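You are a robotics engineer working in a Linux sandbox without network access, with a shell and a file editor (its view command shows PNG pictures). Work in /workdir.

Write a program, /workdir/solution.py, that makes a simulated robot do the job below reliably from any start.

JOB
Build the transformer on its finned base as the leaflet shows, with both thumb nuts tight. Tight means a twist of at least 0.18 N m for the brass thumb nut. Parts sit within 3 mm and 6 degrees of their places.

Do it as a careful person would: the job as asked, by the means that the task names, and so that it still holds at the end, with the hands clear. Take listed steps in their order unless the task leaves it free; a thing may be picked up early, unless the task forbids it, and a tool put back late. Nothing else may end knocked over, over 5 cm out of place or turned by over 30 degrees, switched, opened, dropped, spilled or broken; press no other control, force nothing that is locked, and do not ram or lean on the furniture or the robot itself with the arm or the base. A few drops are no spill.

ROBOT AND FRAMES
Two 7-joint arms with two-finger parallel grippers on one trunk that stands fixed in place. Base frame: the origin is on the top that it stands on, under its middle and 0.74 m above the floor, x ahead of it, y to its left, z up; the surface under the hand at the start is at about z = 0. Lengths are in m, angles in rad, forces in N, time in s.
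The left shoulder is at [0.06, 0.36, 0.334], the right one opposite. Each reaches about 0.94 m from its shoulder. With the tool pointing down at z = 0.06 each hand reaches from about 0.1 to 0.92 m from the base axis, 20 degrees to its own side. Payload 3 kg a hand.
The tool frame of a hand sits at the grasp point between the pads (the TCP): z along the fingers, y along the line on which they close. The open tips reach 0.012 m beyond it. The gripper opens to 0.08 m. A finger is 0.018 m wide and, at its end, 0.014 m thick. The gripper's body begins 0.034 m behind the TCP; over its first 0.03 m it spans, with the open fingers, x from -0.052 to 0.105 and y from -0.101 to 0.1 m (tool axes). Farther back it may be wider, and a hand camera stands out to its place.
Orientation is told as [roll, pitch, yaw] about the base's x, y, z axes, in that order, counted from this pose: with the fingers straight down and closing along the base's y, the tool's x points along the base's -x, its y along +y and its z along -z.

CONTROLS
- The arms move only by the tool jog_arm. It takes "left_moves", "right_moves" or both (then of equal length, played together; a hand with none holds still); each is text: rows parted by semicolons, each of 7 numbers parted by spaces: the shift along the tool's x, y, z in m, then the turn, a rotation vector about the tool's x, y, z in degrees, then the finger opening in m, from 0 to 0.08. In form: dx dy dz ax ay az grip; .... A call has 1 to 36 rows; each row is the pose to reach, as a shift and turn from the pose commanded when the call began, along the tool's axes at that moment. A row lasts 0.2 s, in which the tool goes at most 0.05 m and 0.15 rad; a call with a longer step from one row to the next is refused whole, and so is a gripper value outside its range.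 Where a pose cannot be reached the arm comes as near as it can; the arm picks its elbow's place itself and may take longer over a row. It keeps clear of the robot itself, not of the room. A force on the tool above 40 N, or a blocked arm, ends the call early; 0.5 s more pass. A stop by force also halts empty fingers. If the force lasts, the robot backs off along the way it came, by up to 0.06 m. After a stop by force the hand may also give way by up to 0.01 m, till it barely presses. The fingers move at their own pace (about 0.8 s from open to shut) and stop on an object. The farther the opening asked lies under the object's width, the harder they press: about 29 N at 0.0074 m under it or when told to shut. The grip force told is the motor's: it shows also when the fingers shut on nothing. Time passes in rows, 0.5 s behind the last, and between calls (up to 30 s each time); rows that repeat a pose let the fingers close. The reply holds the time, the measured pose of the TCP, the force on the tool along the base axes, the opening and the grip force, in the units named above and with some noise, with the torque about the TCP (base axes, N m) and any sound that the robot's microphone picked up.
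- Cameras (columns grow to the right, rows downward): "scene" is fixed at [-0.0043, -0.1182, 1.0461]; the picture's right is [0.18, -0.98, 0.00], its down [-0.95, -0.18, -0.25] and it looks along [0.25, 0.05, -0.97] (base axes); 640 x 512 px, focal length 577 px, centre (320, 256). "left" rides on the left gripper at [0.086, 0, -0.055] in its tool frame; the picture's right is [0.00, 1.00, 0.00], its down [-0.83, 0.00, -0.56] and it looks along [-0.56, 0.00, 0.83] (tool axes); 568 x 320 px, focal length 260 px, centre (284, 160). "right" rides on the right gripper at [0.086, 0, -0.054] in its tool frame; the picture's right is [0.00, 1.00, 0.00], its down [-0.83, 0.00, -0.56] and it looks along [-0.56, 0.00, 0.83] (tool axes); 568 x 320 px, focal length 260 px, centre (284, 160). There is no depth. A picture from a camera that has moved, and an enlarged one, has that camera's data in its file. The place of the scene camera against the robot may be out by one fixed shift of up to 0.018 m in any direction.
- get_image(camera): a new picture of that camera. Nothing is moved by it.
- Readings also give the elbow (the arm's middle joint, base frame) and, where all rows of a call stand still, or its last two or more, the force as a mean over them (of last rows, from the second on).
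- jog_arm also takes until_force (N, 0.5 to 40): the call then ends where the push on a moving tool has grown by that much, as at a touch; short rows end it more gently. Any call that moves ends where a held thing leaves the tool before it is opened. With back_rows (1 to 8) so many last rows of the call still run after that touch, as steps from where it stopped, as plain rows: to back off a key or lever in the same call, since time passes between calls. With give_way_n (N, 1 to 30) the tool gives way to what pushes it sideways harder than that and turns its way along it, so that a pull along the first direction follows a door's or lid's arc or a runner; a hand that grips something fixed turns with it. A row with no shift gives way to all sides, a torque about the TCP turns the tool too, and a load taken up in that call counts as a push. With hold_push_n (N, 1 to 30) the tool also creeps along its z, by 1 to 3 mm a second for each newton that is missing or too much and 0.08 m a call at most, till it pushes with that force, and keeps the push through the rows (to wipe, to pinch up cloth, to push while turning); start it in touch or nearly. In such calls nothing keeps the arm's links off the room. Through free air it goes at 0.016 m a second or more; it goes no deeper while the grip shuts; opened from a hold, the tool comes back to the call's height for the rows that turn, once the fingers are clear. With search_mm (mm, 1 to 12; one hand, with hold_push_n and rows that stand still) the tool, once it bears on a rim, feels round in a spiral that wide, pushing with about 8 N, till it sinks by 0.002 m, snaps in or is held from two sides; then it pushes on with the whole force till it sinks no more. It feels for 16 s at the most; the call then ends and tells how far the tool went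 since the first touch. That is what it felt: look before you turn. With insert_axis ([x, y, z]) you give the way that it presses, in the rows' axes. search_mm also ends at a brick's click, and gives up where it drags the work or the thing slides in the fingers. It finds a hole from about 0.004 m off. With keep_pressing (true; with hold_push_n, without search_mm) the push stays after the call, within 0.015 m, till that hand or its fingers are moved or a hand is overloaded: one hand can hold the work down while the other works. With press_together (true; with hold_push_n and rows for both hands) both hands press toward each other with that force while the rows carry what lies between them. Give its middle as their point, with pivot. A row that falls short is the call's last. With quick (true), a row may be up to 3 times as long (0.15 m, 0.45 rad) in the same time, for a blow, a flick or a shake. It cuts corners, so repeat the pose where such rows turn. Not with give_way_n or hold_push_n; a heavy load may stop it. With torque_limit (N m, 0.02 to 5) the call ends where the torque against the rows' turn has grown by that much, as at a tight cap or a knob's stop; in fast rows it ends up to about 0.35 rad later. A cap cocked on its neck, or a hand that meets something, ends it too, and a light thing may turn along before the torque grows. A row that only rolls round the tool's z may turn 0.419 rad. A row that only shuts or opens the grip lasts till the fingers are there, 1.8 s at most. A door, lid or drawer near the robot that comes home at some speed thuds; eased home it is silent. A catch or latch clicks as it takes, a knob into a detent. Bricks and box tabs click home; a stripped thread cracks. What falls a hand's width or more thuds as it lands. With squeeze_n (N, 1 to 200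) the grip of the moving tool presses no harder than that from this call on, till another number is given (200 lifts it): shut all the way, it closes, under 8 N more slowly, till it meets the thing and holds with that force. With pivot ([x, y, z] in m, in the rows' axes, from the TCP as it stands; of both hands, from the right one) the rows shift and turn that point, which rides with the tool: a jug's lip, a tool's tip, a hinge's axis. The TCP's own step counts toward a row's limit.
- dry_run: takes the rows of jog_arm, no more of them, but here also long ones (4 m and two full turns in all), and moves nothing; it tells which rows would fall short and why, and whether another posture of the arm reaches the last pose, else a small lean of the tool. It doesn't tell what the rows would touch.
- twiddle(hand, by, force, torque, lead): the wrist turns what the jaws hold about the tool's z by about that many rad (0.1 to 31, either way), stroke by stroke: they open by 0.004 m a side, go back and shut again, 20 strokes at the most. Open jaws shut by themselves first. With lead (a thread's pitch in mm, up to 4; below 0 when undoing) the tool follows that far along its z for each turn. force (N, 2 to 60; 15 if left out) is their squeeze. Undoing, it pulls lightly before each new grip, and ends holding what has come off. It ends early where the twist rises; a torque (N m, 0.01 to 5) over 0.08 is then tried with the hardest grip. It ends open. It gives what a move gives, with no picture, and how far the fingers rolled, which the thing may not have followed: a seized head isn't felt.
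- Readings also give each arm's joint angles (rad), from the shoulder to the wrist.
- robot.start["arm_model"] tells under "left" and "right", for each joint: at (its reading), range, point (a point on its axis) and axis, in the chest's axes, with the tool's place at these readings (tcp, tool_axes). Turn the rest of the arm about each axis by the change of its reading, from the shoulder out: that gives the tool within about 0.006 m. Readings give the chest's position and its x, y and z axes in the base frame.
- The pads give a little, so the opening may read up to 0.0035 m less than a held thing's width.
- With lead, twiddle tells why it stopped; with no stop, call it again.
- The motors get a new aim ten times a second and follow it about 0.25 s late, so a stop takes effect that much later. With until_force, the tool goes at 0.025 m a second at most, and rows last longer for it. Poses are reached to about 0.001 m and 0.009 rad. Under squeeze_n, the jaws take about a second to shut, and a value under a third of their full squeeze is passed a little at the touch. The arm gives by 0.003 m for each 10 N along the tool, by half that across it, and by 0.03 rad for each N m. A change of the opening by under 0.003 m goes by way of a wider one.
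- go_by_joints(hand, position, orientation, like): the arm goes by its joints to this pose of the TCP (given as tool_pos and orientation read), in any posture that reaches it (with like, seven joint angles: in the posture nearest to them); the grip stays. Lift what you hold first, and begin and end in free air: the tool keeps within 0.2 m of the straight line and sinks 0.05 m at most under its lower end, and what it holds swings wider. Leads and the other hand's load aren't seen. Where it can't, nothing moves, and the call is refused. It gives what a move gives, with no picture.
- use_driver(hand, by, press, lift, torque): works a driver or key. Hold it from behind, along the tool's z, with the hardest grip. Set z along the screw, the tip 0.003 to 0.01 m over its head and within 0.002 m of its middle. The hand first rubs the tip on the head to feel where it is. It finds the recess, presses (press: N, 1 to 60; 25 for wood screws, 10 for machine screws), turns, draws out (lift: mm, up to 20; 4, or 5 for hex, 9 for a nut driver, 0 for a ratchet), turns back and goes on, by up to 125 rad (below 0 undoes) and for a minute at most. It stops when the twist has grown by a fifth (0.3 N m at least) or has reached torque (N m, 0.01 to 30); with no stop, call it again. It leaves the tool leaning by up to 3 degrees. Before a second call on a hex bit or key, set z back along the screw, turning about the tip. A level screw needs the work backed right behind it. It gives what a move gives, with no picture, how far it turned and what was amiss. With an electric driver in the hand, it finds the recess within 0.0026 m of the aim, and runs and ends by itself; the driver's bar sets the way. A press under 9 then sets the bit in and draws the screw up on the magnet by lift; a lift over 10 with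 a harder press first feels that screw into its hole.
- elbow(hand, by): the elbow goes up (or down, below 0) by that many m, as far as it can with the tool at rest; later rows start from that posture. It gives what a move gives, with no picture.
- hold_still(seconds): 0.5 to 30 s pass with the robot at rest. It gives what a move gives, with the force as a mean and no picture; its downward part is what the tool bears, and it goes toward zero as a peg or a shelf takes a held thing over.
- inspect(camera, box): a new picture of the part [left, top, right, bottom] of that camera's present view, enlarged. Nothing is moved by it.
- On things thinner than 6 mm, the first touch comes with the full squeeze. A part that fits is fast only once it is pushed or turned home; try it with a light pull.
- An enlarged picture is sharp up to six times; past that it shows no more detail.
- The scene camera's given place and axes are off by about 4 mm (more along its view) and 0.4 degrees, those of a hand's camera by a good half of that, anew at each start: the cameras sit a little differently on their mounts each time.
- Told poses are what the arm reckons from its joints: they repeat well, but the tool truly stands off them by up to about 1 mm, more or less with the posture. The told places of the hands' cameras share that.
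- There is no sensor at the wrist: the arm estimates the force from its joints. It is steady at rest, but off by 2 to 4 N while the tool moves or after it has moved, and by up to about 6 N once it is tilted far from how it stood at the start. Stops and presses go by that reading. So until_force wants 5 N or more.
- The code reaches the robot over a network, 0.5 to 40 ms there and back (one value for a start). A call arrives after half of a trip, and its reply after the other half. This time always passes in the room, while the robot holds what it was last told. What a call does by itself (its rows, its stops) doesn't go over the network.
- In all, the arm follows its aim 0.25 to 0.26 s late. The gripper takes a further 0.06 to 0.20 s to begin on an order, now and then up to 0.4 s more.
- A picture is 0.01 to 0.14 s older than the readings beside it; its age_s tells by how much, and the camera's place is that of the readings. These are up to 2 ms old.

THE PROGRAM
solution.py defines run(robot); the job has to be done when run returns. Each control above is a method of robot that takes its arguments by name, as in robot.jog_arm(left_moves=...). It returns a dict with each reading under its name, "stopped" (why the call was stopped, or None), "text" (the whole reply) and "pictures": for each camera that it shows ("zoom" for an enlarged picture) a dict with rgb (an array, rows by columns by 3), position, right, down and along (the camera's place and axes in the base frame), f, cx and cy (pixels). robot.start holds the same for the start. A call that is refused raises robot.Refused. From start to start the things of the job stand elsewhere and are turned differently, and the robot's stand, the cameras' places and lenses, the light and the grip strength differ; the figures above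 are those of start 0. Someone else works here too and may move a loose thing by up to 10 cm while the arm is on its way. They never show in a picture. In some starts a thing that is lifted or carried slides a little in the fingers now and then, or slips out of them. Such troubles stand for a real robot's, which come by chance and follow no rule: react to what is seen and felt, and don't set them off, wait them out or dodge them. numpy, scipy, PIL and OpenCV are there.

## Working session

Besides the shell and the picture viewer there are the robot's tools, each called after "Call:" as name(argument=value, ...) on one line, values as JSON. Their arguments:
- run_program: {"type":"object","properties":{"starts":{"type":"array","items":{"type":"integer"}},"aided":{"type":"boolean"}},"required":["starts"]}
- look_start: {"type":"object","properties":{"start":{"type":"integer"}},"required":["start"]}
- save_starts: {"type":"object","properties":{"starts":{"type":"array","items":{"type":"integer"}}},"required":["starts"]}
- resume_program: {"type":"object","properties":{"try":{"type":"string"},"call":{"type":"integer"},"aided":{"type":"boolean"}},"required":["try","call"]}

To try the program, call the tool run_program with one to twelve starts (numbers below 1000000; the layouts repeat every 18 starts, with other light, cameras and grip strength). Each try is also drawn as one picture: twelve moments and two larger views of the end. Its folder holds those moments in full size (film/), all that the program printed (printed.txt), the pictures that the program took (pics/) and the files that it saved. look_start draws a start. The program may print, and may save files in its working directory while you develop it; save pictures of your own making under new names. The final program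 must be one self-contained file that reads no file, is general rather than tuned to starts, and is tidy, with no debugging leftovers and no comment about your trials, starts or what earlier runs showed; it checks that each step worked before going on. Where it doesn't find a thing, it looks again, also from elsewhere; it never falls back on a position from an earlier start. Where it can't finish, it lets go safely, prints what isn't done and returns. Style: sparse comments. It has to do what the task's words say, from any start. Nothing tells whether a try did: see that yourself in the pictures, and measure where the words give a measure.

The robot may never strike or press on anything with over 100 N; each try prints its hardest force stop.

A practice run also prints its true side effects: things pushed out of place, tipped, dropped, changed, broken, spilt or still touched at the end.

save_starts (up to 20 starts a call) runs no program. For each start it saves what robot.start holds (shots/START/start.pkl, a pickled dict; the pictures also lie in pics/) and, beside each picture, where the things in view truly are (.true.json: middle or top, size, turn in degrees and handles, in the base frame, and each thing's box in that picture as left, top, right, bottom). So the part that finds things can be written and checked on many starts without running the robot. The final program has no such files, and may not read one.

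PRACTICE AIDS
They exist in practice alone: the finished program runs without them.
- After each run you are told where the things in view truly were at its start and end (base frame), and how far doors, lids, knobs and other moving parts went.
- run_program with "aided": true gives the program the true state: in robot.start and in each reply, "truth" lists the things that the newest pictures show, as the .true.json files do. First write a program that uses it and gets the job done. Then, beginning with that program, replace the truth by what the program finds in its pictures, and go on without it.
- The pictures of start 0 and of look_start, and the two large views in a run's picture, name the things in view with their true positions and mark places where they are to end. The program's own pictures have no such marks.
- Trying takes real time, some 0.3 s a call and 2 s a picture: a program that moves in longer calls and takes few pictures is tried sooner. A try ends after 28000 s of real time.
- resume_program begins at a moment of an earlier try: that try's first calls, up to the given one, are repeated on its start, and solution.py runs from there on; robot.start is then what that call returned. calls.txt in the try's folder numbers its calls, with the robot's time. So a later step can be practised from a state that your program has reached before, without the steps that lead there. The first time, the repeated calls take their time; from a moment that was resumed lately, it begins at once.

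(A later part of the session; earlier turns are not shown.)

View /workdir/runs/060_start273/film.png

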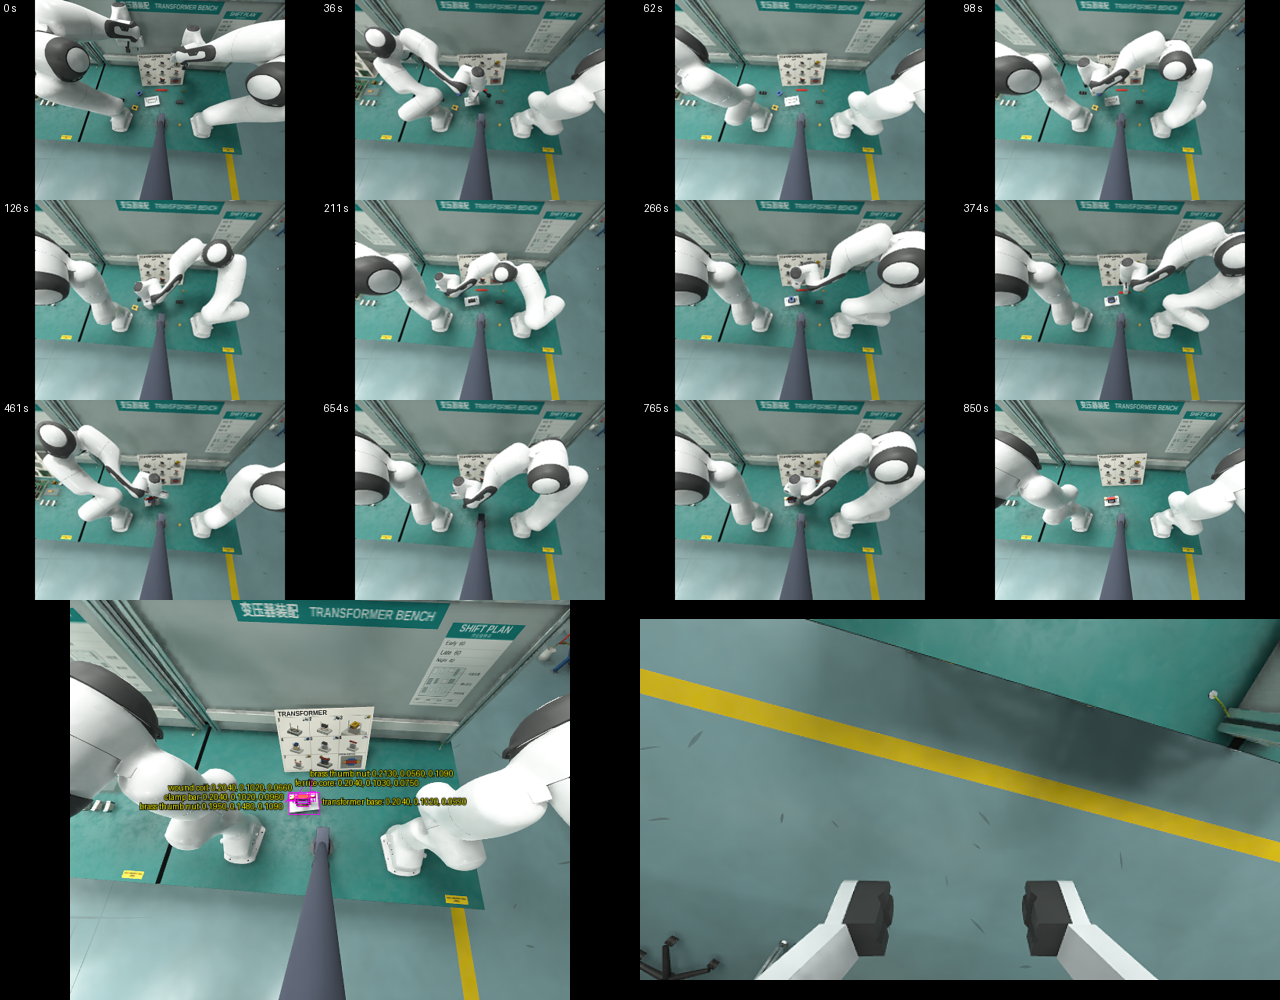

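View /workdir/runs/060_start268/film.png

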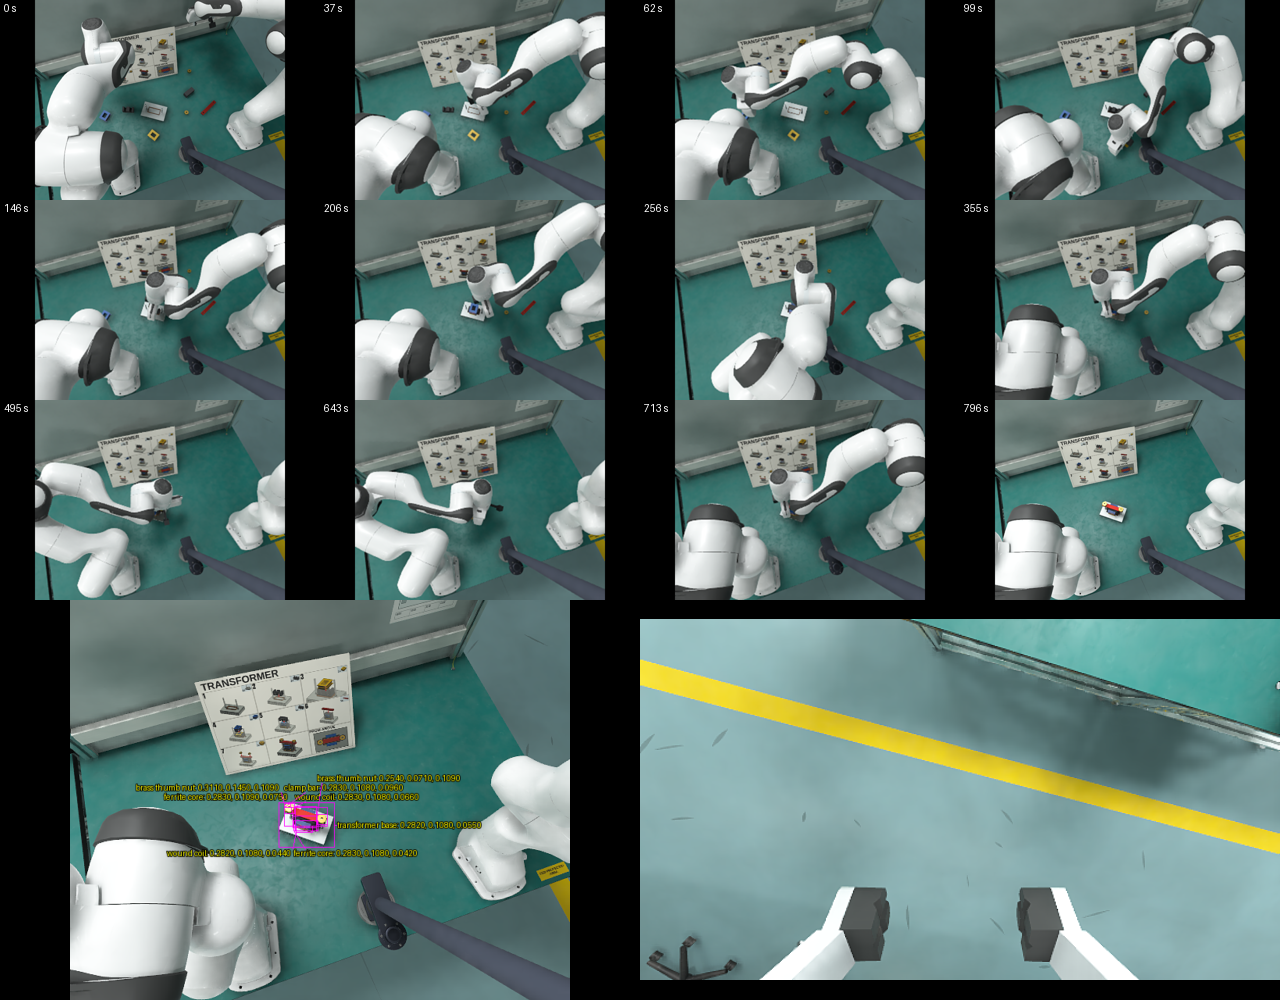

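```bash
cd /workdir && cmp solution.py my/final_060.py && grep -n "#" solution.py | head -120; python3 -m pyflakes solution.py 2>&1 | head
```

```text
20:# ---------------------------------------------------------------- geometry
96:# ---------------------------------------------------------------- arm model
101:# The right arm, of which the left is the mirror image: link (-1 is the foot), centre and radius.
240:# ---------------------------------------------------------------- the parts
374:# ---------------------------------------------------------------- vision
514:# ---------------------------------------------------------------- motion
556:    # ---- clearance
619:    # ---- long moves, by the joints
722:    # ---- short moves, in straight lines
770:    # ---- the camera
792:# ---------------------------------------------------------------- finding things on the table
968:# ---------------------------------------------------------------- what is known of the work place
971:# side, the camera's x, y and z, the tool's yaw and pitch
977:# A fit can settle on edges that run beside the right ones, so a poor one is begun again from these shifts.
1046:    # ---- looking
1177:# ---------------------------------------------------------------- planning
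1272:        self.rest = thing.T     # where the thing settles, if it is let go in this grasp
1273:        self.place = None       # the grasp as it is where the thing is to be laid down first
1274:        self.slide = None       # how the thing is to be drawn over the table instead
1496:# ---------------------------------------------------------------- the job
1500:# The pads slide on the knurl before the base turns on the table: lightly squeezed, they only bring the nut home.
1528:    # ---- taking and laying down
1617:    # ---- seating
1723:    # ---- the nuts
1836:    # ---- the order of things
python3.13: No module named pyflakes
```

```bash
cd /workdir && sed -n 1,20p solution.py && sed -n 1494,1930p solution.py
```

```text
"""Builds the transformer: lower core, yellow coil, blue coil, upper core, clamp bar, two thumb nuts."""
from itertools import product

import cv2
import numpy as np
from scipy.linalg import block_diag
from scipy.spatial.transform import Rotation

PI = np.pi
UP = np.array([0.0, 0.0, 1.0])
TOOL_DOWN = np.diag([-1.0, 1.0, -1.0])
CAMERA_AT = np.array([0.0858, 0.0, -0.055])
CAMERA_AXES = np.array([[0, 1, 0], [-0.8271, 0, -0.5621], [-0.5621, 0, 0.8271]]).T


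class Trouble(Exception):
    """A step that did not work out."""


# ---------------------------------------------------------------- geometry


# ---------------------------------------------------------------- the job

TIGHT, TWIST_MARGIN = 0.18, 0.02
LOOSE_GAP, OVERRUN, HOME = 0.0008, 0.0004, 0.0025
# The pads slide on the knurl before the base turns on the table: lightly squeezed, they only bring the nut home.
FULL_SQUEEZE, LIGHT_SQUEEZE, TIGHTENING_SQUEEZE = 200, 13, 29
DESCENT = THREAD / (2 * PI)
PATIENCE = 15


def between_pads(shape, in_hand, G):
    """Where a part comes to lie when the pads close on it: squared up and in the middle."""
    x, _, z = apply(in_hand, shape.middle)
    T = inv(G)
    return shift(*([x, 0, z] - apply(T, shape.middle))) @ T


def dragged(part):
    """The ways in which the base may have been turned along with a part on it."""
    pivot = shift(*part.T[:2, 3])
    return [pivot @ spin(z=-a) @ inv(pivot) for a in np.arange(0, .3, .04)]


def plateau(readings, count=8):
    return np.convolve(readings, np.ones(count) / count, 'valid').max() if len(readings) >= count else 0.0


class Builder:
    def __init__(self, robot):
        self.cell = Cell(robot)
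        self.planner = Planner(self.cell)

    # ---- taking and laying down

    def reach_for(self, grasp):
        """Brings the open hand round the thing, unless that turns out to lie otherwise than planned."""
        cell, arm, thing, G = self.cell, grasp.arm, grasp.thing, grasp.G
        self.planner.tried.append((arm, thing.T @ G))
        arm.go(grasp.path())
        arm.grip = grasp.opening
        cell.observe(arm)
        if thing not in cell.things or not cell.identify(arm, thing):
            return False
        if hand_gap(thing.T @ G, grasp.opening, cell.obstacles(thing)) < 0:
            return False
        arm.move(back(thing.T @ G, .035))
        cell.refit(arm, thing)
        arm.move(back(thing.T @ G, .018), .01)
        arm.feel_to(thing.T @ G)
        return True

    def pick(self, grasp):
        arm = grasp.arm
        self.grab(arm, grasp.thing, grasp.G)
        self.cell.things.remove(grasp.thing)
        arm.expect_free(arm.jog(shift(z=.006) @ back(arm.T, grasp.run_up - .006), .02))
        self.planner.tried.clear()
        self.check_load(arm)
        if grasp.place:
            self.lay_down(grasp.place)

    def drag(self, grasp):
        arm, thing = grasp.arm, grasp.thing
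        if not arm.jog(shift(z=-.009) @ arm.T, .001, until_force=5)['stopped']:
            raise Trouble(f'the {thing.shape.name} is not under the fingers')
        before = shift(z=-.002) @ arm.T
        arm.jog(before, .001)
        arm.jog(shift(*grasp.slide) @ before, .005, until_force=18)
        thing.T = shift(*(arm.T - before)[:2, 3]) @ thing.T
        arm.jog(shift(z=.012) @ arm.T, .004)
        arm.grip = .06
        arm.jog(back(arm.T, .05), .02)
        self.cell.identify(arm, thing)

    def grab(self, arm, thing, G):
        in_hand = inv(arm.T) @ thing.T
        arm.set_grip(0, squeeze_n=FULL_SQUEEZE)
        if not -.005 < arm.width - span(thing.shape, G) < .002:
            raise Trouble(f'the {thing.shape.name} is not in the grip')
        arm.load, arm.in_hand = thing, between_pads(thing.shape, in_hand, G)

    def check_load(self, arm, view=None):
        """Measures how the held part sits between the pads."""
        shape = arm.load.shape
        if view is None:
            view = self.cell.look(arm, apply(arm.T @ arm.in_hand, shape.corners + SIGNS * .006))
        best = (None, 0)
        for slide, swing in ((0, 0), (-.003, 0), (.004, 0), (0, .15), (0, -.15), (.008, 0), (.004, .3), (.004, -.3)):
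            guess = view.holder @ shift(z=slide) @ spin(y=swing) @ arm.in_hand
            stiffness = play(.002, (.05, .05, .001)) if shape.round else play(.002, (.008, .09, .008), arm.in_hand)
            T, share, _ = fit([view], shape, guess, stiffness, [(B, half + .001) for B, half in self.cell.screens()])
            if share > best[1]:
                best = (T, share)
            if best[1] > .8:
                break
        if best[1] < .5 or arm.width < .004:
            raise Trouble(f'the {shape.name} is not seen in the grip')
        arm.in_hand = inv(view.holder) @ best[0]

    def let_go(self, arm):
        arm.load = None
        arm.set_grip(arm.width + .014)

    def lay_down(self, place):
        cell, arm, thing = self.cell, place.arm, place.arm.load
        arm.go(place.path())
        try:
            self.check_load(arm)
        except Trouble:
            if arm.width < .004:
                raise
        T = shift(z=.012) @ place.thing.T @ inv(arm.in_hand)
        arm.move(shift(z=max(0, .008 - headroom(T, arm.width))) @ T)
        depth = min(apply(arm.T @ arm.in_hand, thing.shape.points)[:, 2].min() + .002, headroom(arm.T, arm.width + .014) - .002)
        arm.jog(shift(z=-depth) @ arm.T, .002, until_force=6)
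        thing.T = place.rest
        self.let_go(arm)
        cell.things.append(thing)
        arm.jog(shift(z=.01) @ back(arm.T, place.run_up), .02)
        cell.identify(arm, thing)

    # ---- seating

    def sight(self, arm, seat):
        """How far the held part's corners are from their seat, by one picture that shows both."""
        cell, corners = self.cell, arm.load.shape.corners
        view = cell.look(arm, np.vstack([apply(cell.base.T, BASE.corners * [1, 1, 0] + PLATE_TOP * UP),
                                         apply(arm.T @ arm.in_hand, corners)]))
        cell.refit(arm, cell.base, view)
        self.check_load(arm, view)
        return apply(view.holder @ arm.in_hand, corners) - apply(cell.base.T @ seat, corners)

    def line_up(self, arm, seat, height):
        for attempt in range(4):
            arm.move(shift(z=height + .0025 * (3 - attempt)) @ self.cell.base.T @ seat @ inv(arm.in_hand), .015)
            if np.abs(self.sight(arm, seat)[:, :2]).max() < .0009:
                break

    def insert(self, arm, step):
        """Pushes the held part into its seat, and tells where on the base it then is."""
        cell = self.cell
        twin = inv(arm.in_hand) @ nearest_turn(step.shape, arm.in_hand, inv(step.grasp))
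        arm.in_hand, arm.load.T = arm.in_hand @ twin, arm.load.T @ twin
        seat = self.planner.best_seat(arm, step, arm.in_hand)[0]
        if seat is None:
            raise Trouble('the seat is out of reach with this grip')
        arm.go(self.planner.seat_path(step, seat, arm.in_hand))
        cell.observe(arm)
        if not cell.known(BASE):
            raise Trouble('the base has been moved')
        cell.refit(arm, cell.base, reach=.006)
        self.check_load(arm)
        for attempt in range(3):
            self.line_up(arm, seat, step.entry + .003)
            arm.jog(shift(z=step.entry - .006) @ cell.base.T @ seat @ inv(arm.in_hand), .002, until_force=6)
            arm.press(np.clip(arm.squeeze / 3, 7, 12), 4 + int(step.entry / .003), give_way_n=2)
            left = self.sight(arm, seat)[:, 2]
            if step.shape is NUT and step.entry - .005 < left.min() and left.max() < step.entry - .0007:
                return shift(z=left.mean()) @ seat
            if step.shape is not NUT and left.max() < min(.002 + .002 * attempt, step.entry - .003):
                return seat
            arm.jog(shift(z=step.entry + .008 - left.min()) @ arm.T, .004)
        raise Trouble('it does not go in')

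    def set_in(self, arm, step):
        part = Thing(step.shape, self.insert(arm, step))
        self.cell.built[step], arm.load = part, None
        if step.shape is NUT:
            self.stroke(arm, part, min(arm.roll_room()[1], 4))
            arm.move(self.centre_on(arm, step, .001), .01, .002)
        else:
            self.let_go(arm)
            arm.move(shift(z=.05) @ arm.T, .02, .008)

    def locate(self, arm, part, stiffness, rises=(0,)):
        """Where a part truly sits on the base, or None if it is not seen near its seat."""
        cell = self.cell
        view = cell.look(arm, cell.base.corners)
        cell.refit(arm, cell.base, view, changes=dragged(part))
        fits = [fit([view], part.shape, cell.base.T @ shift(z=rise) @ part.T, stiffness, cell.screens(part)) for rise in rises]
        T, share, _ = max(fits, key=lambda f: f[1])
        return inv(cell.base.T) @ T if share > .55 else None

    def find_on_base(self, arm, step):
        """Looks for a part in or over its seat from other sides; one that is not there counts as lost."""
        cell, part = self.cell, self.cell.built[step]
        for yaw in (0, -1.2, 1.2):
            if cell.face_base(arm, yaw, .35):
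                T = self.locate(arm, part, play(.004, .2), np.linspace(0, step.entry, 4) + step.seat[2, 3] - part.T[2, 3])
                if T is not None:
                    return T
        del cell.built[step]
        raise Trouble('it is not in its place')

    def retake(self, arm, step, T):
        """Lifts a part that sits badly off the base again."""
        cell = self.cell
        thing = Thing(step.shape, cell.base.T @ T)
        grasps = [S @ step.grasp for S in step.shape.symmetries if (T @ S)[2, :3] @ step.seat[2, :3] > .8]
        G = next((G for G in grasps if arm.posture([shift(z=step.high) @ thing.T @ G, thing.T @ G]) is not None), None)
        if G is None:
            raise Trouble('it sits badly and is out of reach')
        arm.go([shift(z=step.high) @ thing.T @ G, thing.T @ G])
        arm.grip = span(step.shape, G) + .016
        arm.move(back(thing.T @ G, .025))
        arm.feel_to(thing.T @ G)
        self.grab(arm, thing, G)
        del cell.built[step]
        arm.expect_free(arm.jog(shift(z=step.high) @ arm.T, .005, give_way_n=2))

    def verify(self, step):
        arm, part = self.nearest_arm(), self.cell.built[step]
        T = self.locate(arm, part, play(.003, .05))
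        self.withdraw(arm)
        if T is None or not same_pose(step.shape, T, part.T, .0035, .06):
            T = self.find_on_base(arm, step)
        if not same_pose(step.shape, T, part.T, .0035, .06):
            self.retake(arm, step, T)
            raise Trouble('it did not sit in its place')

    def nearest_arm(self):
        return min(self.cell.arms, key=lambda arm: np.linalg.norm(arm.T[:3, 3] - self.cell.base.middle) + (not arm.calibrated))

    def withdraw(self, arm):
        if arm.T[2, 3] < STUD_TOP + .055:
            arm.move(shift(z=STUD_TOP + .06 - arm.T[2, 3]) @ arm.T, .02, .01)

    # ---- the nuts

    def gauge(self, arm, step):
        """Measures how high a nut stands on its stud."""
        nut = self.cell.built[step]
        T = self.locate(arm, nut, play((.0003, .0003, .0015), (.01, .01, .001)), (0, -.0015))
        if T is None:
            raise Trouble('the nut is not seen on its stud')
        height = T[2, 3] - step.seat[2, 3]
        nut.T = shift(z=height) @ step.seat
        return height

    def centre_on(self, arm, step, above=0.0):
        point = apply(self.cell.base.T @ self.cell.built[step].T, step.grasp[:3, 3]) + above * UP
        return pose(turn(righting(-arm.T[:3, 2])) @ arm.T[:3, :3], point)

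    def hand_at(self, step):
        """An arm with its open hand round a nut that is on its stud."""
        cell, arm, in_hand = self.cell, self.nearest_arm(), inv(step.grasp)
        if np.linalg.norm((self.centre_on(arm, step) - arm.T)[:3, 3]) < .006:
            return arm
        options = {arm: self.planner.best_seat(arm, step, in_hand) for arm in cell.arms if arm.calibrated}
        arm = max(options, key=lambda arm: options[arm][1] * (1 + arm.busy))
        if options[arm][0] is None:
            raise Trouble('the nut is out of reach')
        path = self.planner.seat_path(step, options[arm][0], in_hand)
        arm.go(path)
        if self.locate(arm, cell.built[step], play(.001, .02), (0, -.002)) is None:
            T = self.find_on_base(arm, step)
            if not same_pose(NUT, shift(z=(step.seat - T)[2, 3]) @ T, step.seat, .003, .15):
                self.retake(arm, step, T)
                raise Trouble('the nut was not on its stud')
            cell.built[step].T = shift(z=(T - step.seat)[2, 3]) @ step.seat
            arm.go(path)
        arm.grip = NUT.size[0] + .02
        self.gauge(arm, step)
        arm.move(self.centre_on(arm, step, .02))
        arm.feel_to(self.centre_on(arm, step))
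        return arm

    def stroke(self, arm, nut, angle):
        arm.roll(angle, angle * DESCENT)
        nut.T = shift(z=-angle * DESCENT) @ nut.T
        self.let_go(arm)

    def run_down(self, arm, step, gap):
        """Spins a nut down its stud till it stands so high above the bar; below zero, till the pads slide on it."""
        starts, turned, goal = [], 0.0, np.inf
        for _ in range(80):
            arm.roll(arm.roll_room()[0])
            height = self.gauge(arm, step)
            if goal - turned > 2 * PI:
                starts.append(height + turned * DESCENT)
                goal = (np.median(starts[-3:]) - gap) / DESCENT
            if goal - turned < .3:
                return
            arm.move(self.centre_on(arm, step))
            angle = min(arm.roll_room()[1], goal - turned)
            if angle < .25 or starts[-1] - starts[0] > .004:
                break
            arm.set_grip(0, squeeze_n=LIGHT_SQUEEZE)
            self.stroke(arm, self.cell.built[step], angle)
            turned += angle
            if goal - turned < .3:
                return
        raise Trouble('the nut does not go down')

    def wring(self, arm, step):
        """Turns a nut that is home till the pads slide on it, and tells the twist that it took."""
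        cell = self.cell
        behind, ahead = arm.roll_room()
        arm.roll(max(behind, min(0, ahead - 3.2)) + .3)
        idle = np.mean([arm.roll(-.02) for _ in range(15)])
        if abs(self.gauge(arm, step)) > HOME:
            return 0.0
        arm.move(self.centre_on(arm, step))
        arm.set_grip(0, squeeze_n=TIGHTENING_SQUEEZE)
        heading, readings, changes = cell.heading, [], dragged(cell.built[step])
        for _ in range(min(8, int(arm.roll_room()[1] / .27))):
            readings += [arm.roll(.03, .00001) - idle for _ in range(9)]
            cell.refit(arm, cell.base, changes=changes)
            if plateau(readings[:-9]) >= TIGHT + TWIST_MARGIN or heading @ cell.heading < np.cos(.1):
                break
        for _ in range(min(8, int(arm.roll_room()[1] / .15))):
            if heading @ cell.heading < np.cos(.05) or plateau(readings) > 1.7 * TIGHT:
                break
            arm.roll(.15)
            cell.refit(arm, cell.base, changes=changes)
        self.let_go(arm)
        return plateau(readings)

    def run_on(self, step):
        """Leaves a little play under the first nut, which would otherwise lever the bar up."""
        arm = self.hand_at(step)
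        self.run_down(arm, step, LOOSE_GAP)
        self.withdraw(arm)

    def tighten(self, step):
        arm, twist = self.hand_at(step), 0.0
        for margin in (TWIST_MARGIN, 0, 0):
            self.run_down(arm, step, -OVERRUN)
            twist = max(twist, self.wring(arm, step))
            if twist >= TIGHT + margin:
                return self.withdraw(arm)
        raise Trouble(f'the twist came to only {twist:.2f} N m')

    def confirm(self, step):
        """Makes sure that a nut is still down on the bar now that the other one presses on it too."""
        arm = self.hand_at(step)
        if abs(self.gauge(arm, step)) > HOME:
            return self.tighten(step)
        self.withdraw(arm)

    # ---- the order of things

    def advance(self, step):
        """Does what is next to bring a part to its seat."""
        cell = self.cell
        arm = next((arm for arm in cell.arms if arm.load), None)
        if arm is not None and same_pose(step.shape, inv(step.grasp), arm.in_hand, .01, .3):
            return self.set_in(arm, step)
        if arm is not None:
            return self.lay_down(self.planner.spare_place(arm))
        cell.survey((step.shape,))
        if not cell.known(step.shape):
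            raise Trouble('it was not found')
        grasp = self.planner.plan(step)
        if grasp is None:
            cell.survey((step.shape,), spare=1)
            raise Trouble('no way to take hold of it')
        if not grasp.arm.calibrated:
            cell.calibrate(grasp.arm)
        elif self.reach_for(grasp):
            (self.pick if grasp.slide is None else self.drag)(grasp)

    def recover(self, step, lay_aside):
        """Takes the hands up, and notes what has left them."""
        cell = self.cell
        for arm in cell.arms:
            if arm.load and arm.width < .004:
                arm.load = None
                if cell.known(BASE) and np.linalg.norm((arm.T - cell.base.T @ step.seat)[:2, 3]) < .03:
                    cell.built[step] = Thing(step.shape, step.seat)
            if arm.busy:
                if not arm.load:
                    arm.set_grip(max(arm.width + .012, .04))
                way = UP if arm.load or arm.T[2, 2] < -.97 else unit(.2 * UP - arm.T[:3, 2])
                if arm.T[2, 3] < .16:
                    arm.jog(shift(*way * (.17 - arm.T[2, 3])) @ arm.T, .02)
                cell.observe(arm)
            if arm.load and lay_aside:
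                self.lay_down(self.planner.spare_place(arm))

    def carry_out(self, step, finish):
        cell, troubles, unsettled = self.cell, 0, False
        for _ in range(4 * PATIENCE):
            try:
                if unsettled:
                    unsettled = False
                    self.recover(step, troubles % 3 == 0)
                if troubles >= PATIENCE:
                    break
                cell.survey((BASE,))
                if not cell.known(BASE):
                    raise Trouble('the base was not found')
                if step in cell.built:
                    return finish(step)
                self.advance(step)
            except (Trouble, cell.robot.Refused) as trouble:
                print(f'{step.name}: {trouble}')
                troubles, unsettled = troubles + 1, troubles < PATIENCE + 2
        raise Trouble('it took too many tries')

    def start(self):
        arms = self.cell.arms
        arms[0].act('jog_arm', **{arm.side + '_moves': arm.rows(shift(z=.1) @ arm.T, .03) for arm in arms})
        self.cell.survey()

    def tasks(self):
        *stack, first, second = STEPS
        return ([(f'seat the {step.name}', step, self.verify) for step in stack] + [('put on the first nut', first, self.run_on)]
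                + [(f'tighten the {step.name}', step, self.tighten) for step in (second, first)]
                + [('check the clamp', second, self.confirm)])

    def stand_clear(self):
        for arm in self.cell.arms * 3:
            try:
                if arm.load and arm.width > .004:
                    self.lay_down(self.planner.spare_place(arm))
                arm.park()
            except (Trouble, self.cell.robot.Refused) as trouble:
                print(f'while standing clear: {trouble}')


def run(robot):
    builder = Builder(robot)
    tasks = builder.tasks()
    try:
        builder.start()
        while tasks:
            builder.carry_out(*tasks[0][1:])
            tasks.pop(0)
        print('The transformer is built and both nuts are tight.')
    except (Trouble, robot.Refused) as trouble:
        print(f'Stopped because {trouble}. Not done: {", ".join(name for name, _, _ in tasks)}.')
    builder.stand_clear()
```

Call:
run_program(starts=[275,276,277,278,279,280,1001,1317,2054,3211,4448,5617])

```text
start 275: the program ran to its end; ended at 772 s after 625 calls; force stops 0; side effects: none; picture: runs/061_start275/film.png
truly, at the start (base frame, m): 
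truly, at the end (base frame, m): transformer base middle [0.246, 0.238, 0.055], turned -110.0 degrees; ferrite core middle [0.246, 0.239, 0.042], turned 70.0 degrees; wound coil middle [0.246, 0.239, 0.044], turned -109.0 degrees; wound coil middle [0.246, 0.239, 0.066], turned 70.0 degrees; ferrite core middle [0.247, 0.239, 0.075], turned -111.0 degrees; clamp bar middle [0.246, 0.239, 0.096], turned 70.0 degrees; brass thumb nut middle [0.229, 0.194, 0.109], turned 27.0 degrees; brass thumb nut middle [0.262, 0.282, 0.109], turned -101.0 degrees
lower core: the core is not where it was
second nut: the left arm was stopped: stopped (left hand): the held thing left the tool; the commanded pose is now the measured one
The transformer is built and both nuts are tight.

start 276: the program ran to its end; ended at 688 s after 555 calls; force stops 0; side effects: none; picture: runs/061_start276/film.png
truly, at the start (base frame, m): transformer base middle [0.259, 0.139, 0.055], turned -84.0 degrees; ferrite core middle [0.349, -0.004, 0.016], turned 116.0 degrees; wound coil middle [0.148, 0.137, 0.009], turned 117.0 degrees; wound coil middle [0.126, 0.231, 0.014], turned -68.0 degrees; ferrite core middle [0.307, -0.179, 0.016], turned -90.0 degrees; clamp bar middle [0.137, -0.158, 0.005], turned 87.0 degrees; brass thumb nut middle [0.262, -0.013, 0.008], turned 81.0 degrees; brass thumb nut middle [0.379, -0.263, 0.008], turned 130.0 degrees; leaflet middle [0.508, 0.027, 0.133], turned -89.0 degrees
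truly, at the end (base frame, m): transformer base middle [0.26, 0.132, 0.055], turned -98.0 degrees; ferrite core middle [0.26, 0.132, 0.042], turned 82.0 degrees; wound coil middle [0.26, 0.132, 0.044], turned 82.0 degrees; wound coil middle [0.26, 0.132, 0.066], turned 83.0 degrees; ferrite core middle [0.26, 0.132, 0.075], turned 82.0 degrees; clamp bar middle [0.259, 0.132, 0.096], turned -98.0 degrees; brass thumb nut middle [0.253, 0.086, 0.109], turned -165.0 degrees; brass thumb nut middle [0.266, 0.179, 0.109], turned 155.0 degrees
The transformer is built and both nuts are tight.

start 277: the simulator could not run this start; take another

start 278: the program ran to its end; ended at 628 s after 572 calls; force stops 0; side effects: none; picture: runs/061_start278/film.png
truly, at the start (base frame, m): transformer base middle [0.336, 0.168, 0.055], turned 125.0 degrees; ferrite core middle [0.342, 0.478, 0.016], turned -122.0 degrees; wound coil middle [0.375, 0.326, 0.009], turned 18.0 degrees; wound coil middle [0.256, 0.353, 0.014], turned 36.0 degrees; ferrite core middle [0.294, -0.023, 0.016], turned -105.0 degrees; clamp bar middle [0.184, 0.017, 0.005], turned 84.0 degrees; brass thumb nut middle [0.358, -0.163, 0.008], turned 101.0 degrees; brass thumb nut middle [0.329, 0.046, 0.008], turned 159.0 degrees; leaflet middle [0.555, 0.213, 0.133], turned -87.0 degrees
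truly, at the end (base frame, m): transformer base middle [0.337, 0.174, 0.055], turned 119.0 degrees; ferrite core middle [0.337, 0.174, 0.042], turned 119.0 degrees; wound coil middle [0.337, 0.174, 0.044], turned 119.0 degrees; wound coil middle [0.337, 0.174, 0.066], turned -60.0 degrees; ferrite core middle [0.338, 0.174, 0.075], turned -61.0 degrees; clamp bar middle [0.337, 0.174, 0.096], turned 119.0 degrees; brass thumb nut middle [0.315, 0.215, 0.109], turned 1.0 degrees; brass thumb nut middle [0.36, 0.132, 0.109], turned 165.0 degrees
The transformer is built and both nuts are tight.

start 279: the program ran to its end; ended at 577 s after 516 calls; force stops 0; side effects: none; picture: runs/061_start279/film.png
truly, at the start (base frame, m): transformer base middle [0.192, -0.089, 0.055], turned 155.0 degrees; ferrite core middle [0.336, 0.029, 0.016], turned 64.0 degrees; wound coil middle [0.341, 0.124, 0.009], turned -38.0 degrees; wound coil middle [0.452, 0.344, 0.014], turned -74.0 degrees; ferrite core middle [0.32, -0.18, 0.016], turned -82.0 degrees; clamp bar middle [0.303, -0.266, 0.005], turned -159.0 degrees; brass thumb nut middle [0.423, -0.016, 0.008], turned -18.0 degrees; brass thumb nut middle [0.369, -0.056, 0.008], turned 134.0 degrees; leaflet middle [0.584, 0.025, 0.133], turned -98.0 degrees
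truly, at the end (base frame, m): transformer base middle [0.193, -0.089, 0.055], turned 155.0 degrees; ferrite core middle [0.336, 0.029, 0.016], turned 64.0 degrees; wound coil middle [0.4, 0.2, 0.009], turned -36.0 degrees; wound coil middle [0.452, 0.344, 0.014], turned -74.0 degrees; ferrite core middle [0.193, -0.089, 0.042], turned -25.0 degrees; clamp bar middle [0.303, -0.266, 0.005], turned -159.0 degrees; brass thumb nut middle [0.423, -0.016, 0.008], turned -18.0 degrees; brass thumb nut middle [0.369, -0.056, 0.008], turned 134.0 degrees
yellow coil: it does not go in
yellow coil: it does not go in
yellow coil: it does not go in
yellow coil: the yellow coil is not where it was
yellow coil: it does not go in
yellow coil: it does not go in
yellow coil: it does not go in
yellow coil: it does not go in
yellow coil: it does not go in
yellow coil: it does not go in
yellow coil: it does not go in
yellow coil: it does not go in
yellow coil: it does not go in
yellow coil: it does not go in
yellow coil: it does not go in
Stopped because it took too many tries. Not done: seat the yellow coil, seat the blue coil, seat the upper core, seat the clamp bar, put on the first nut, tighten the second nut, tighten the first nut, check the clamp.

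start 280: the program ran to its end; ended at 888 s after 769 calls; force stops 0; side effects: none; picture: runs/061_start280/film.png
truly, at the start (base frame, m): transformer base middle [0.27, -0.027, 0.055], turned -43.0 degrees; ferrite core middle [0.081, 0.011, 0.016], turned -78.0 degrees; wound coil middle [0.315, 0.108, 0.009], turned 67.0 degrees; wound coil middle [0.24, 0.322, 0.014], turned -81.0 degrees; ferrite core middle [0.215, -0.171, 0.016], turned -84.0 degrees; clamp bar middle [0.328, -0.4, 0.005], turned 3.0 degrees; brass thumb nut middle [0.427, -0.38, 0.008], turned 173.0 degrees; brass thumb nut middle [0.174, -0.276, 0.008], turned 10.0 degrees; leaflet middle [0.512, 0.077, 0.133], turned -98.0 degrees
truly, at the end (base frame, m): transformer base middle [0.269, -0.028, 0.055], turned -55.0 degrees; ferrite core middle [0.27, -0.027, 0.075], turned -55.0 degrees; wound coil middle [0.269, -0.028, 0.044], turned 124.0 degrees; wound coil middle [0.269, -0.027, 0.066], turned -55.0 degrees; ferrite core middle [0.269, -0.028, 0.042], turned -55.0 degrees; clamp bar middle [0.269, -0.027, 0.096], turned 124.0 degrees; brass thumb nut middle [0.296, -0.066, 0.109], turned -152.0 degrees; brass thumb nut middle [0.242, 0.011, 0.109], turned -127.0 degrees
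blue coil: the blue coil is not where it was
The transformer is built and both nuts are tight.

start 1001: the program ran to its end; ended at 667 s after 532 calls; force stops 0; side effects: none; picture: runs/061_start1001/film.png
truly, at the start (base frame, m): transformer base middle [0.31, 0.02, 0.055], turned 159.0 degrees; ferrite core middle [0.37, 0.136, 0.016], turned -51.0 degrees; wound coil middle [0.283, 0.203, 0.009], turned 89.0 degrees; wound coil middle [0.175, 0.086, 0.014], turned -25.0 degrees; ferrite core middle [0.314, -0.122, 0.016], turned -112.0 degrees; brass thumb nut middle [0.245, -0.246, 0.008], turned 131.0 degrees; brass thumb nut middle [0.329, -0.219, 0.008], turned 22.0 degrees; leaflet middle [0.528, 0.132, 0.133], turned -92.0 degrees
truly, at the end (base frame, m): transformer base middle [0.309, 0.021, 0.055], turned 151.0 degrees; ferrite core middle [0.31, 0.02, 0.042], turned 152.0 degrees; wound coil middle [0.31, 0.021, 0.044], turned -28.0 degrees; wound coil middle [0.309, 0.02, 0.066], turned 152.0 degrees; ferrite core middle [0.309, 0.02, 0.075], turned 152.0 degrees; clamp bar middle [0.309, 0.021, 0.096], turned -29.0 degrees; brass thumb nut middle [0.268, 0.043, 0.109], turned -43.0 degrees; brass thumb nut middle [0.351, -0.002, 0.109], turned -36.0 degrees
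upper core: the core is not where it was
The transformer is built and both nuts are tight.

start 1317: the program ran to its end; ended at 1181 s after 750 calls; force stops 0; side effects: none; picture: runs/061_start1317/film.png
truly, at the start (base frame, m): transformer base middle [0.205, 0.1, 0.055], turned 104.0 degrees; ferrite core middle [0.2, 0.409, 0.016], turned -96.0 degrees; wound coil middle [0.131, 0.256, 0.009], turned 167.0 degrees; wound coil middle [0.278, 0.235, 0.014], turned 46.0 degrees; ferrite core middle [0.215, -0.165, 0.016], turned -88.0 degrees; clamp bar middle [0.336, 0.015, 0.005], turned -86.0 degrees; brass thumb nut middle [0.338, -0.203, 0.008], turned -174.0 degrees; brass thumb nut middle [0.003, -0.167, 0.008], turned 66.0 degrees; leaflet middle [0.487, 0.021, 0.133], turned -84.0 degrees
truly, at the end (base frame, m): transformer base middle [0.204, 0.103, 0.055], turned 100.0 degrees; ferrite core middle [0.204, 0.103, 0.042], turned -80.0 degrees; wound coil middle [0.204, 0.103, 0.044], turned -80.0 degrees; wound coil middle [0.204, 0.103, 0.066], turned 101.0 degrees; ferrite core middle [0.204, 0.103, 0.075], turned 100.0 degrees; clamp bar middle [0.204, 0.103, 0.096], turned 100.0 degrees; brass thumb nut middle [0.212, 0.057, 0.109], turned -32.0 degrees; brass thumb nut middle [0.196, 0.149, 0.109], turned -111.0 degrees
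yellow coil: the right hand did not get there
yellow coil: no way to take hold of it
yellow coil: the right hand did not get there
first nut: the nut is not where it was
The transformer is built and both nuts are tight.

start 2054: the program ran to its end; ended at 680 s after 595 calls; force stops 0; side effects: none; picture: runs/061_start2054/film.png
truly, at the start (base frame, m): 
truly, at the end (base frame, m): transformer base middle [0.362, 0.179, 0.055], turned 73.0 degrees; ferrite core middle [0.363, 0.179, 0.042], turned -107.0 degrees; wound coil middle [0.363, 0.179, 0.044], turned -107.0 degrees; wound coil middle [0.362, 0.178, 0.066], turned 73.0 degrees; ferrite core middle [0.362, 0.178, 0.075], turned 72.0 degrees; clamp bar middle [0.362, 0.178, 0.096], turned -107.0 degrees; brass thumb nut middle [0.376, 0.223, 0.109], turned -152.0 degrees; brass thumb nut middle [0.348, 0.134, 0.109], turned 168.0 degrees
upper core: the right arm was stopped: stopped in row 7 (right hand): the held thing left the tool; the commanded pose is now the measured one
The transformer is built and both nuts are tight.

start 3211: the program ran to its end; ended at 1112 s after 844 calls; force stops 0; side effects: none; picture: runs/061_start3211/film.png
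truly, at the start (base frame, m): transformer base middle [0.192, 0.068, 0.055], turned -160.0 degrees; ferrite core middle [0.227, -0.058, 0.016], turned 4.0 degrees; wound coil middle [0.223, 0.236, 0.009], turned 144.0 degrees; wound coil middle [0.006, 0.099, 0.014], turned -123.0 degrees; ferrite core middle [0.141, -0.087, 0.016], turned -106.0 degrees; clamp bar middle [0.051, -0.164, 0.005], turned 103.0 degrees; brass thumb nut middle [0.296, -0.455, 0.008], turned -110.0 degrees; leaflet middle [0.46, 0.042, 0.133], turned -97.0 degrees
truly, at the end (base frame, m): transformer base middle [0.181, 0.061, 0.055], turned -164.0 degrees; ferrite core middle [0.182, 0.06, 0.042], turned -164.0 degrees; wound coil middle [0.182, 0.06, 0.044], turned -163.0 degrees; wound coil middle [0.182, 0.06, 0.066], turned 17.0 degrees; ferrite core middle [0.182, 0.06, 0.075], turned -164.0 degrees; clamp bar middle [0.182, 0.061, 0.096], turned 16.0 degrees; brass thumb nut middle [0.227, 0.074, 0.109], turned -26.0 degrees; brass thumb nut middle [0.136, 0.047, 0.109], turned 16.0 degrees
lower core: the right arm was stopped: stopped in row 8 (right hand): the held thing left the tool; the commanded pose is now the measured one
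lower core: the right arm was stopped: stopped in row 8 (right hand): the held thing left the tool; the commanded pose is now the measured one
yellow coil: the right arm was stopped: stopped in row 8 (right hand): the held thing left the tool; the commanded pose is now the measured one
blue coil: the right arm fell short
second nut: it does not go in
The transformer is built and both nuts are tight.

start 4448: the program ran to its end; ended at 694 s after 652 calls; force stops 0; side effects: none; picture: runs/061_start4448/film.png
truly, at the start (base frame, m): 
truly, at the end (base frame, m): transformer base middle [0.357, 0.174, 0.055], turned 68.0 degrees; ferrite core middle [0.358, 0.174, 0.042], turned -112.0 degrees; wound coil middle [0.358, 0.174, 0.044], turned -112.0 degrees; wound coil middle [0.358, 0.174, 0.066], turned 69.0 degrees; ferrite core middle [0.357, 0.174, 0.075], turned 69.0 degrees; clamp bar middle [0.358, 0.173, 0.096], turned 68.0 degrees; brass thumb nut middle [0.34, 0.13, 0.109], turned -39.0 degrees; brass thumb nut middle [0.375, 0.217, 0.109], turned 106.0 degrees
The transformer is built and both nuts are tight.

start 5617: the program ran to its end; ended at 581 s after 515 calls; force stops 0; side effects: none; picture: runs/061_start5617/film.png
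truly, at the start (base frame, m): 
truly, at the end (base frame, m): transformer base middle [0.157, -0.112, 0.055], turned -71.0 degrees; ferrite core middle [0.157, -0.112, 0.042], turned 109.0 degrees; wound coil middle [0.158, -0.112, 0.044], turned 110.0 degrees; wound coil middle [0.157, -0.112, 0.066], turned -70.0 degrees; ferrite core middle [0.157, -0.113, 0.075], turned -71.0 degrees; clamp bar middle [0.158, -0.112, 0.096], turned -71.0 degrees; brass thumb nut middle [0.173, -0.156, 0.109], turned -176.0 degrees; brass thumb nut middle [0.142, -0.068, 0.109], turned 10.0 degrees
The transformer is built and both nuts are tight.
```

View /workdir/runs/061_start279/film.png

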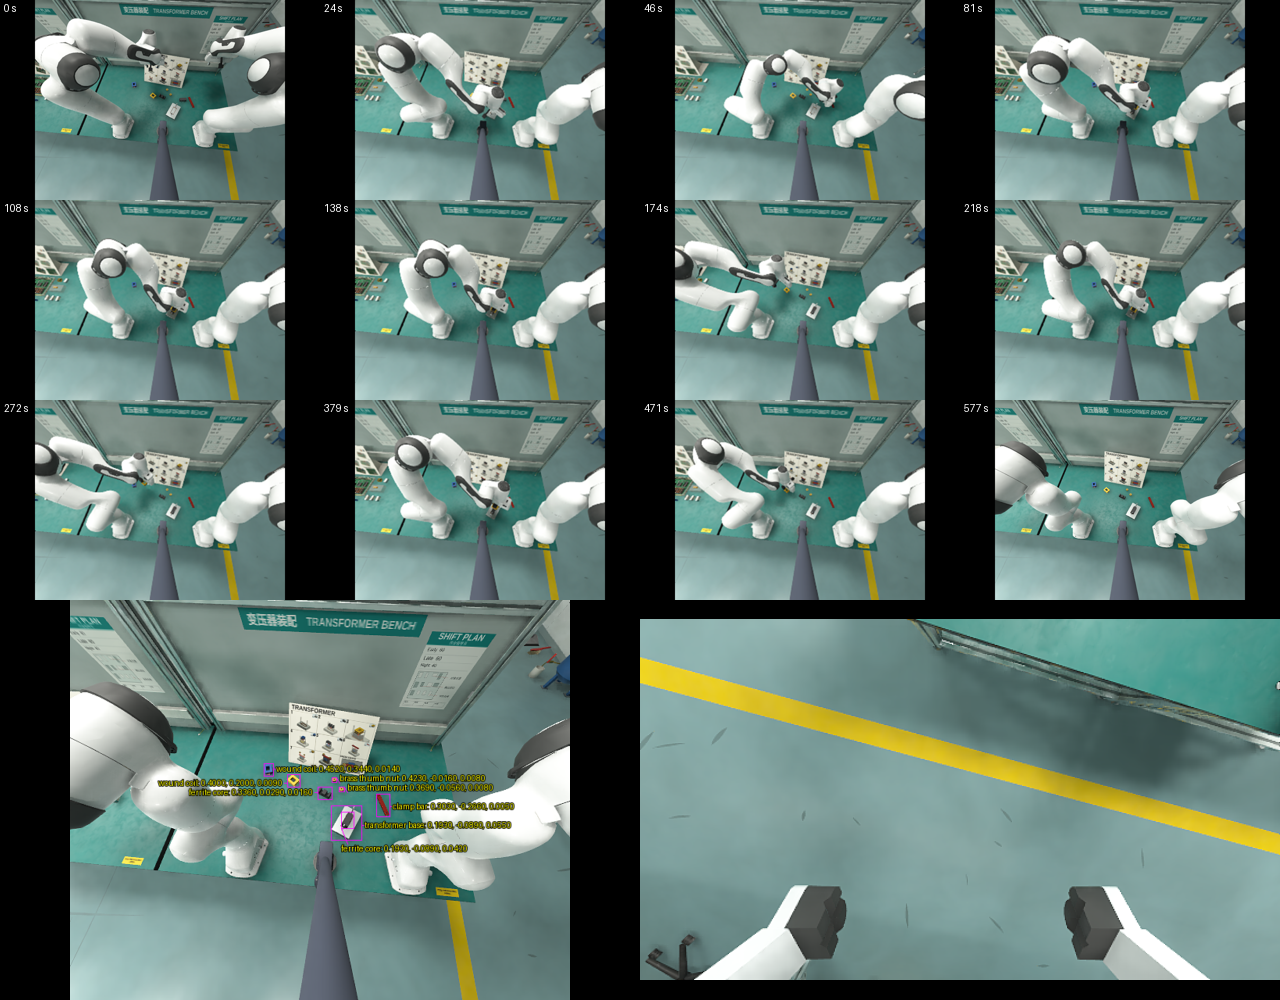

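```bash
cd /workdir && ls runs/061_start279 && ls runs/061_start279/pics | grep png | head -80 | tr '\n' ' '; echo; sed -n 60,150p runs/061_start279/calls.txt | cut -c1-220
```

```text
calls.txt
film
film.png
pics
printed.txt
solution.py
000_left.png 000_right.png 000_scene.png 002_left.png 003_right.png 008_left.png 009_left.png 010_zoom.png 011_zoom.png 012_zoom.png 013_zoom.png 014_zoom.png 015_zoom.png 016_zoom.png 017_zoom.png 020_zoom.png 026_zoom.png 031_left.png 033_left.png 040_zoom.png 044_left.png 045_zoom.png 047_zoom.png 053_zoom.png 057_left.png 058_zoom.png 059_zoom.png 061_zoom.png 065_zoom.png 069_left.png 074_left.png 075_zoom.png 077_zoom.png 083_zoom.png 087_left.png 088_zoom.png 089_zoom.png 091_zoom.png 095_zoom.png 098_zoom.png 102_zoom.png 105_zoom.png 109_zoom.png 112_left.png 114_left.png 115_zoom.png 116_zoom.png 119_zoom.png 121_zoom.png 125_zoom.png 128_zoom.png 130_zoom.png 134_zoom.png 137_zoom.png 141_zoom.png 144_left.png 146_left.png 147_zoom.png 148_zoom.png 150_zoom.png 154_zoom.png 157_zoom.png 161_zoom.png 164_zoom.png 168_zoom.png 171_left.png 175_zoom.png 180_zoom.png 183_left.png 184_zoom.png 186_zoom.png 187_left.png 188_zoom.png 191_left.png 193_left.png 194_zoom.png 197_zoom.png 202_zoom.png 206_left.png 207_zoom.png 
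60 67.8 s go_by_joints
61 69.5 s go_by_joints
62 69.6 s get_image
63 69.6 s inspect
64 71.2 s jog_arm
65 71.2 s inspect
66 72.4 s jog_arm
67 74.1 s jog_arm
68 75.5 s jog_arm
69 76.8 s jog_arm
70 76.8 s inspect
71 78.8 s go_by_joints
72 80.5 s go_by_joints
73 80.6 s get_image
74 80.6 s inspect
75 80.8 s inspect
76 82.6 s jog_arm
77 82.6 s inspect
78 84.7 s jog_arm
79 87.5 s jog_arm
80 87.5 s inspect
81 89.0 s jog_arm
82 89.9 s jog_arm
83 90.0 s inspect
84 92.2 s jog_arm
85 94.9 s jog_arm
86 94.9 s inspect
87 96.2 s jog_arm
88 97.1 s jog_arm
89 97.2 s inspect
90 99.3 s jog_arm
91 102.1 s jog_arm
92 102.1 s inspect
93 103.6 s jog_arm
94 105.3 s jog_arm
95 105.3 s get_image
96 106.3 s go_by_joints
97 106.3 s get_image
98 106.4 s inspect
99 106.5 s inspect
100 108.3 s jog_arm
101 108.3 s inspect
102 109.4 s jog_arm
103 109.5 s inspect
104 111.5 s jog_arm
105 114.2 s jog_arm
106 114.3 s inspect
107 115.8 s jog_arm
108 116.7 s jog_arm
109 116.7 s inspect
110 117.8 s jog_arm
111 117.9 s inspect
112 119.8 s jog_arm
113 122.5 s jog_arm
114 122.6 s inspect
115 124.1 s jog_arm
116 125.0 s jog_arm
117 125.0 s inspect
118 127.2 s jog_arm
119 129.9 s jog_arm
120 130.0 s inspect
121 131.2 s jog_arm
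122 133.0 s jog_arm
123 133.0 s get_image
124 134.0 s go_by_joints
125 134.0 s get_image
126 134.1 s inspect
127 134.2 s inspect
128 136.0 s jog_arm
129 136.1 s inspect
130 138.3 s jog_arm
131 141.0 s jog_arm
132 141.1 s inspect
133 142.6 s jog_arm
134 143.5 s jog_arm
135 143.5 s inspect
136 145.8 s jog_arm
137 148.5 s jog_arm
138 148.5 s inspect
139 149.8 s jog_arm
140 150.7 s jog_arm
141 150.8 s inspect
142 152.9 s jog_arm
143 155.7 s jog_arm
144 155.7 s inspect
145 157.0 s jog_arm
146 158.7 s jog_arm
147 158.8 s get_image
148 161.3 s go_by_joints
149 163.9 s go_by_joints
150 163.9 s inspect
```

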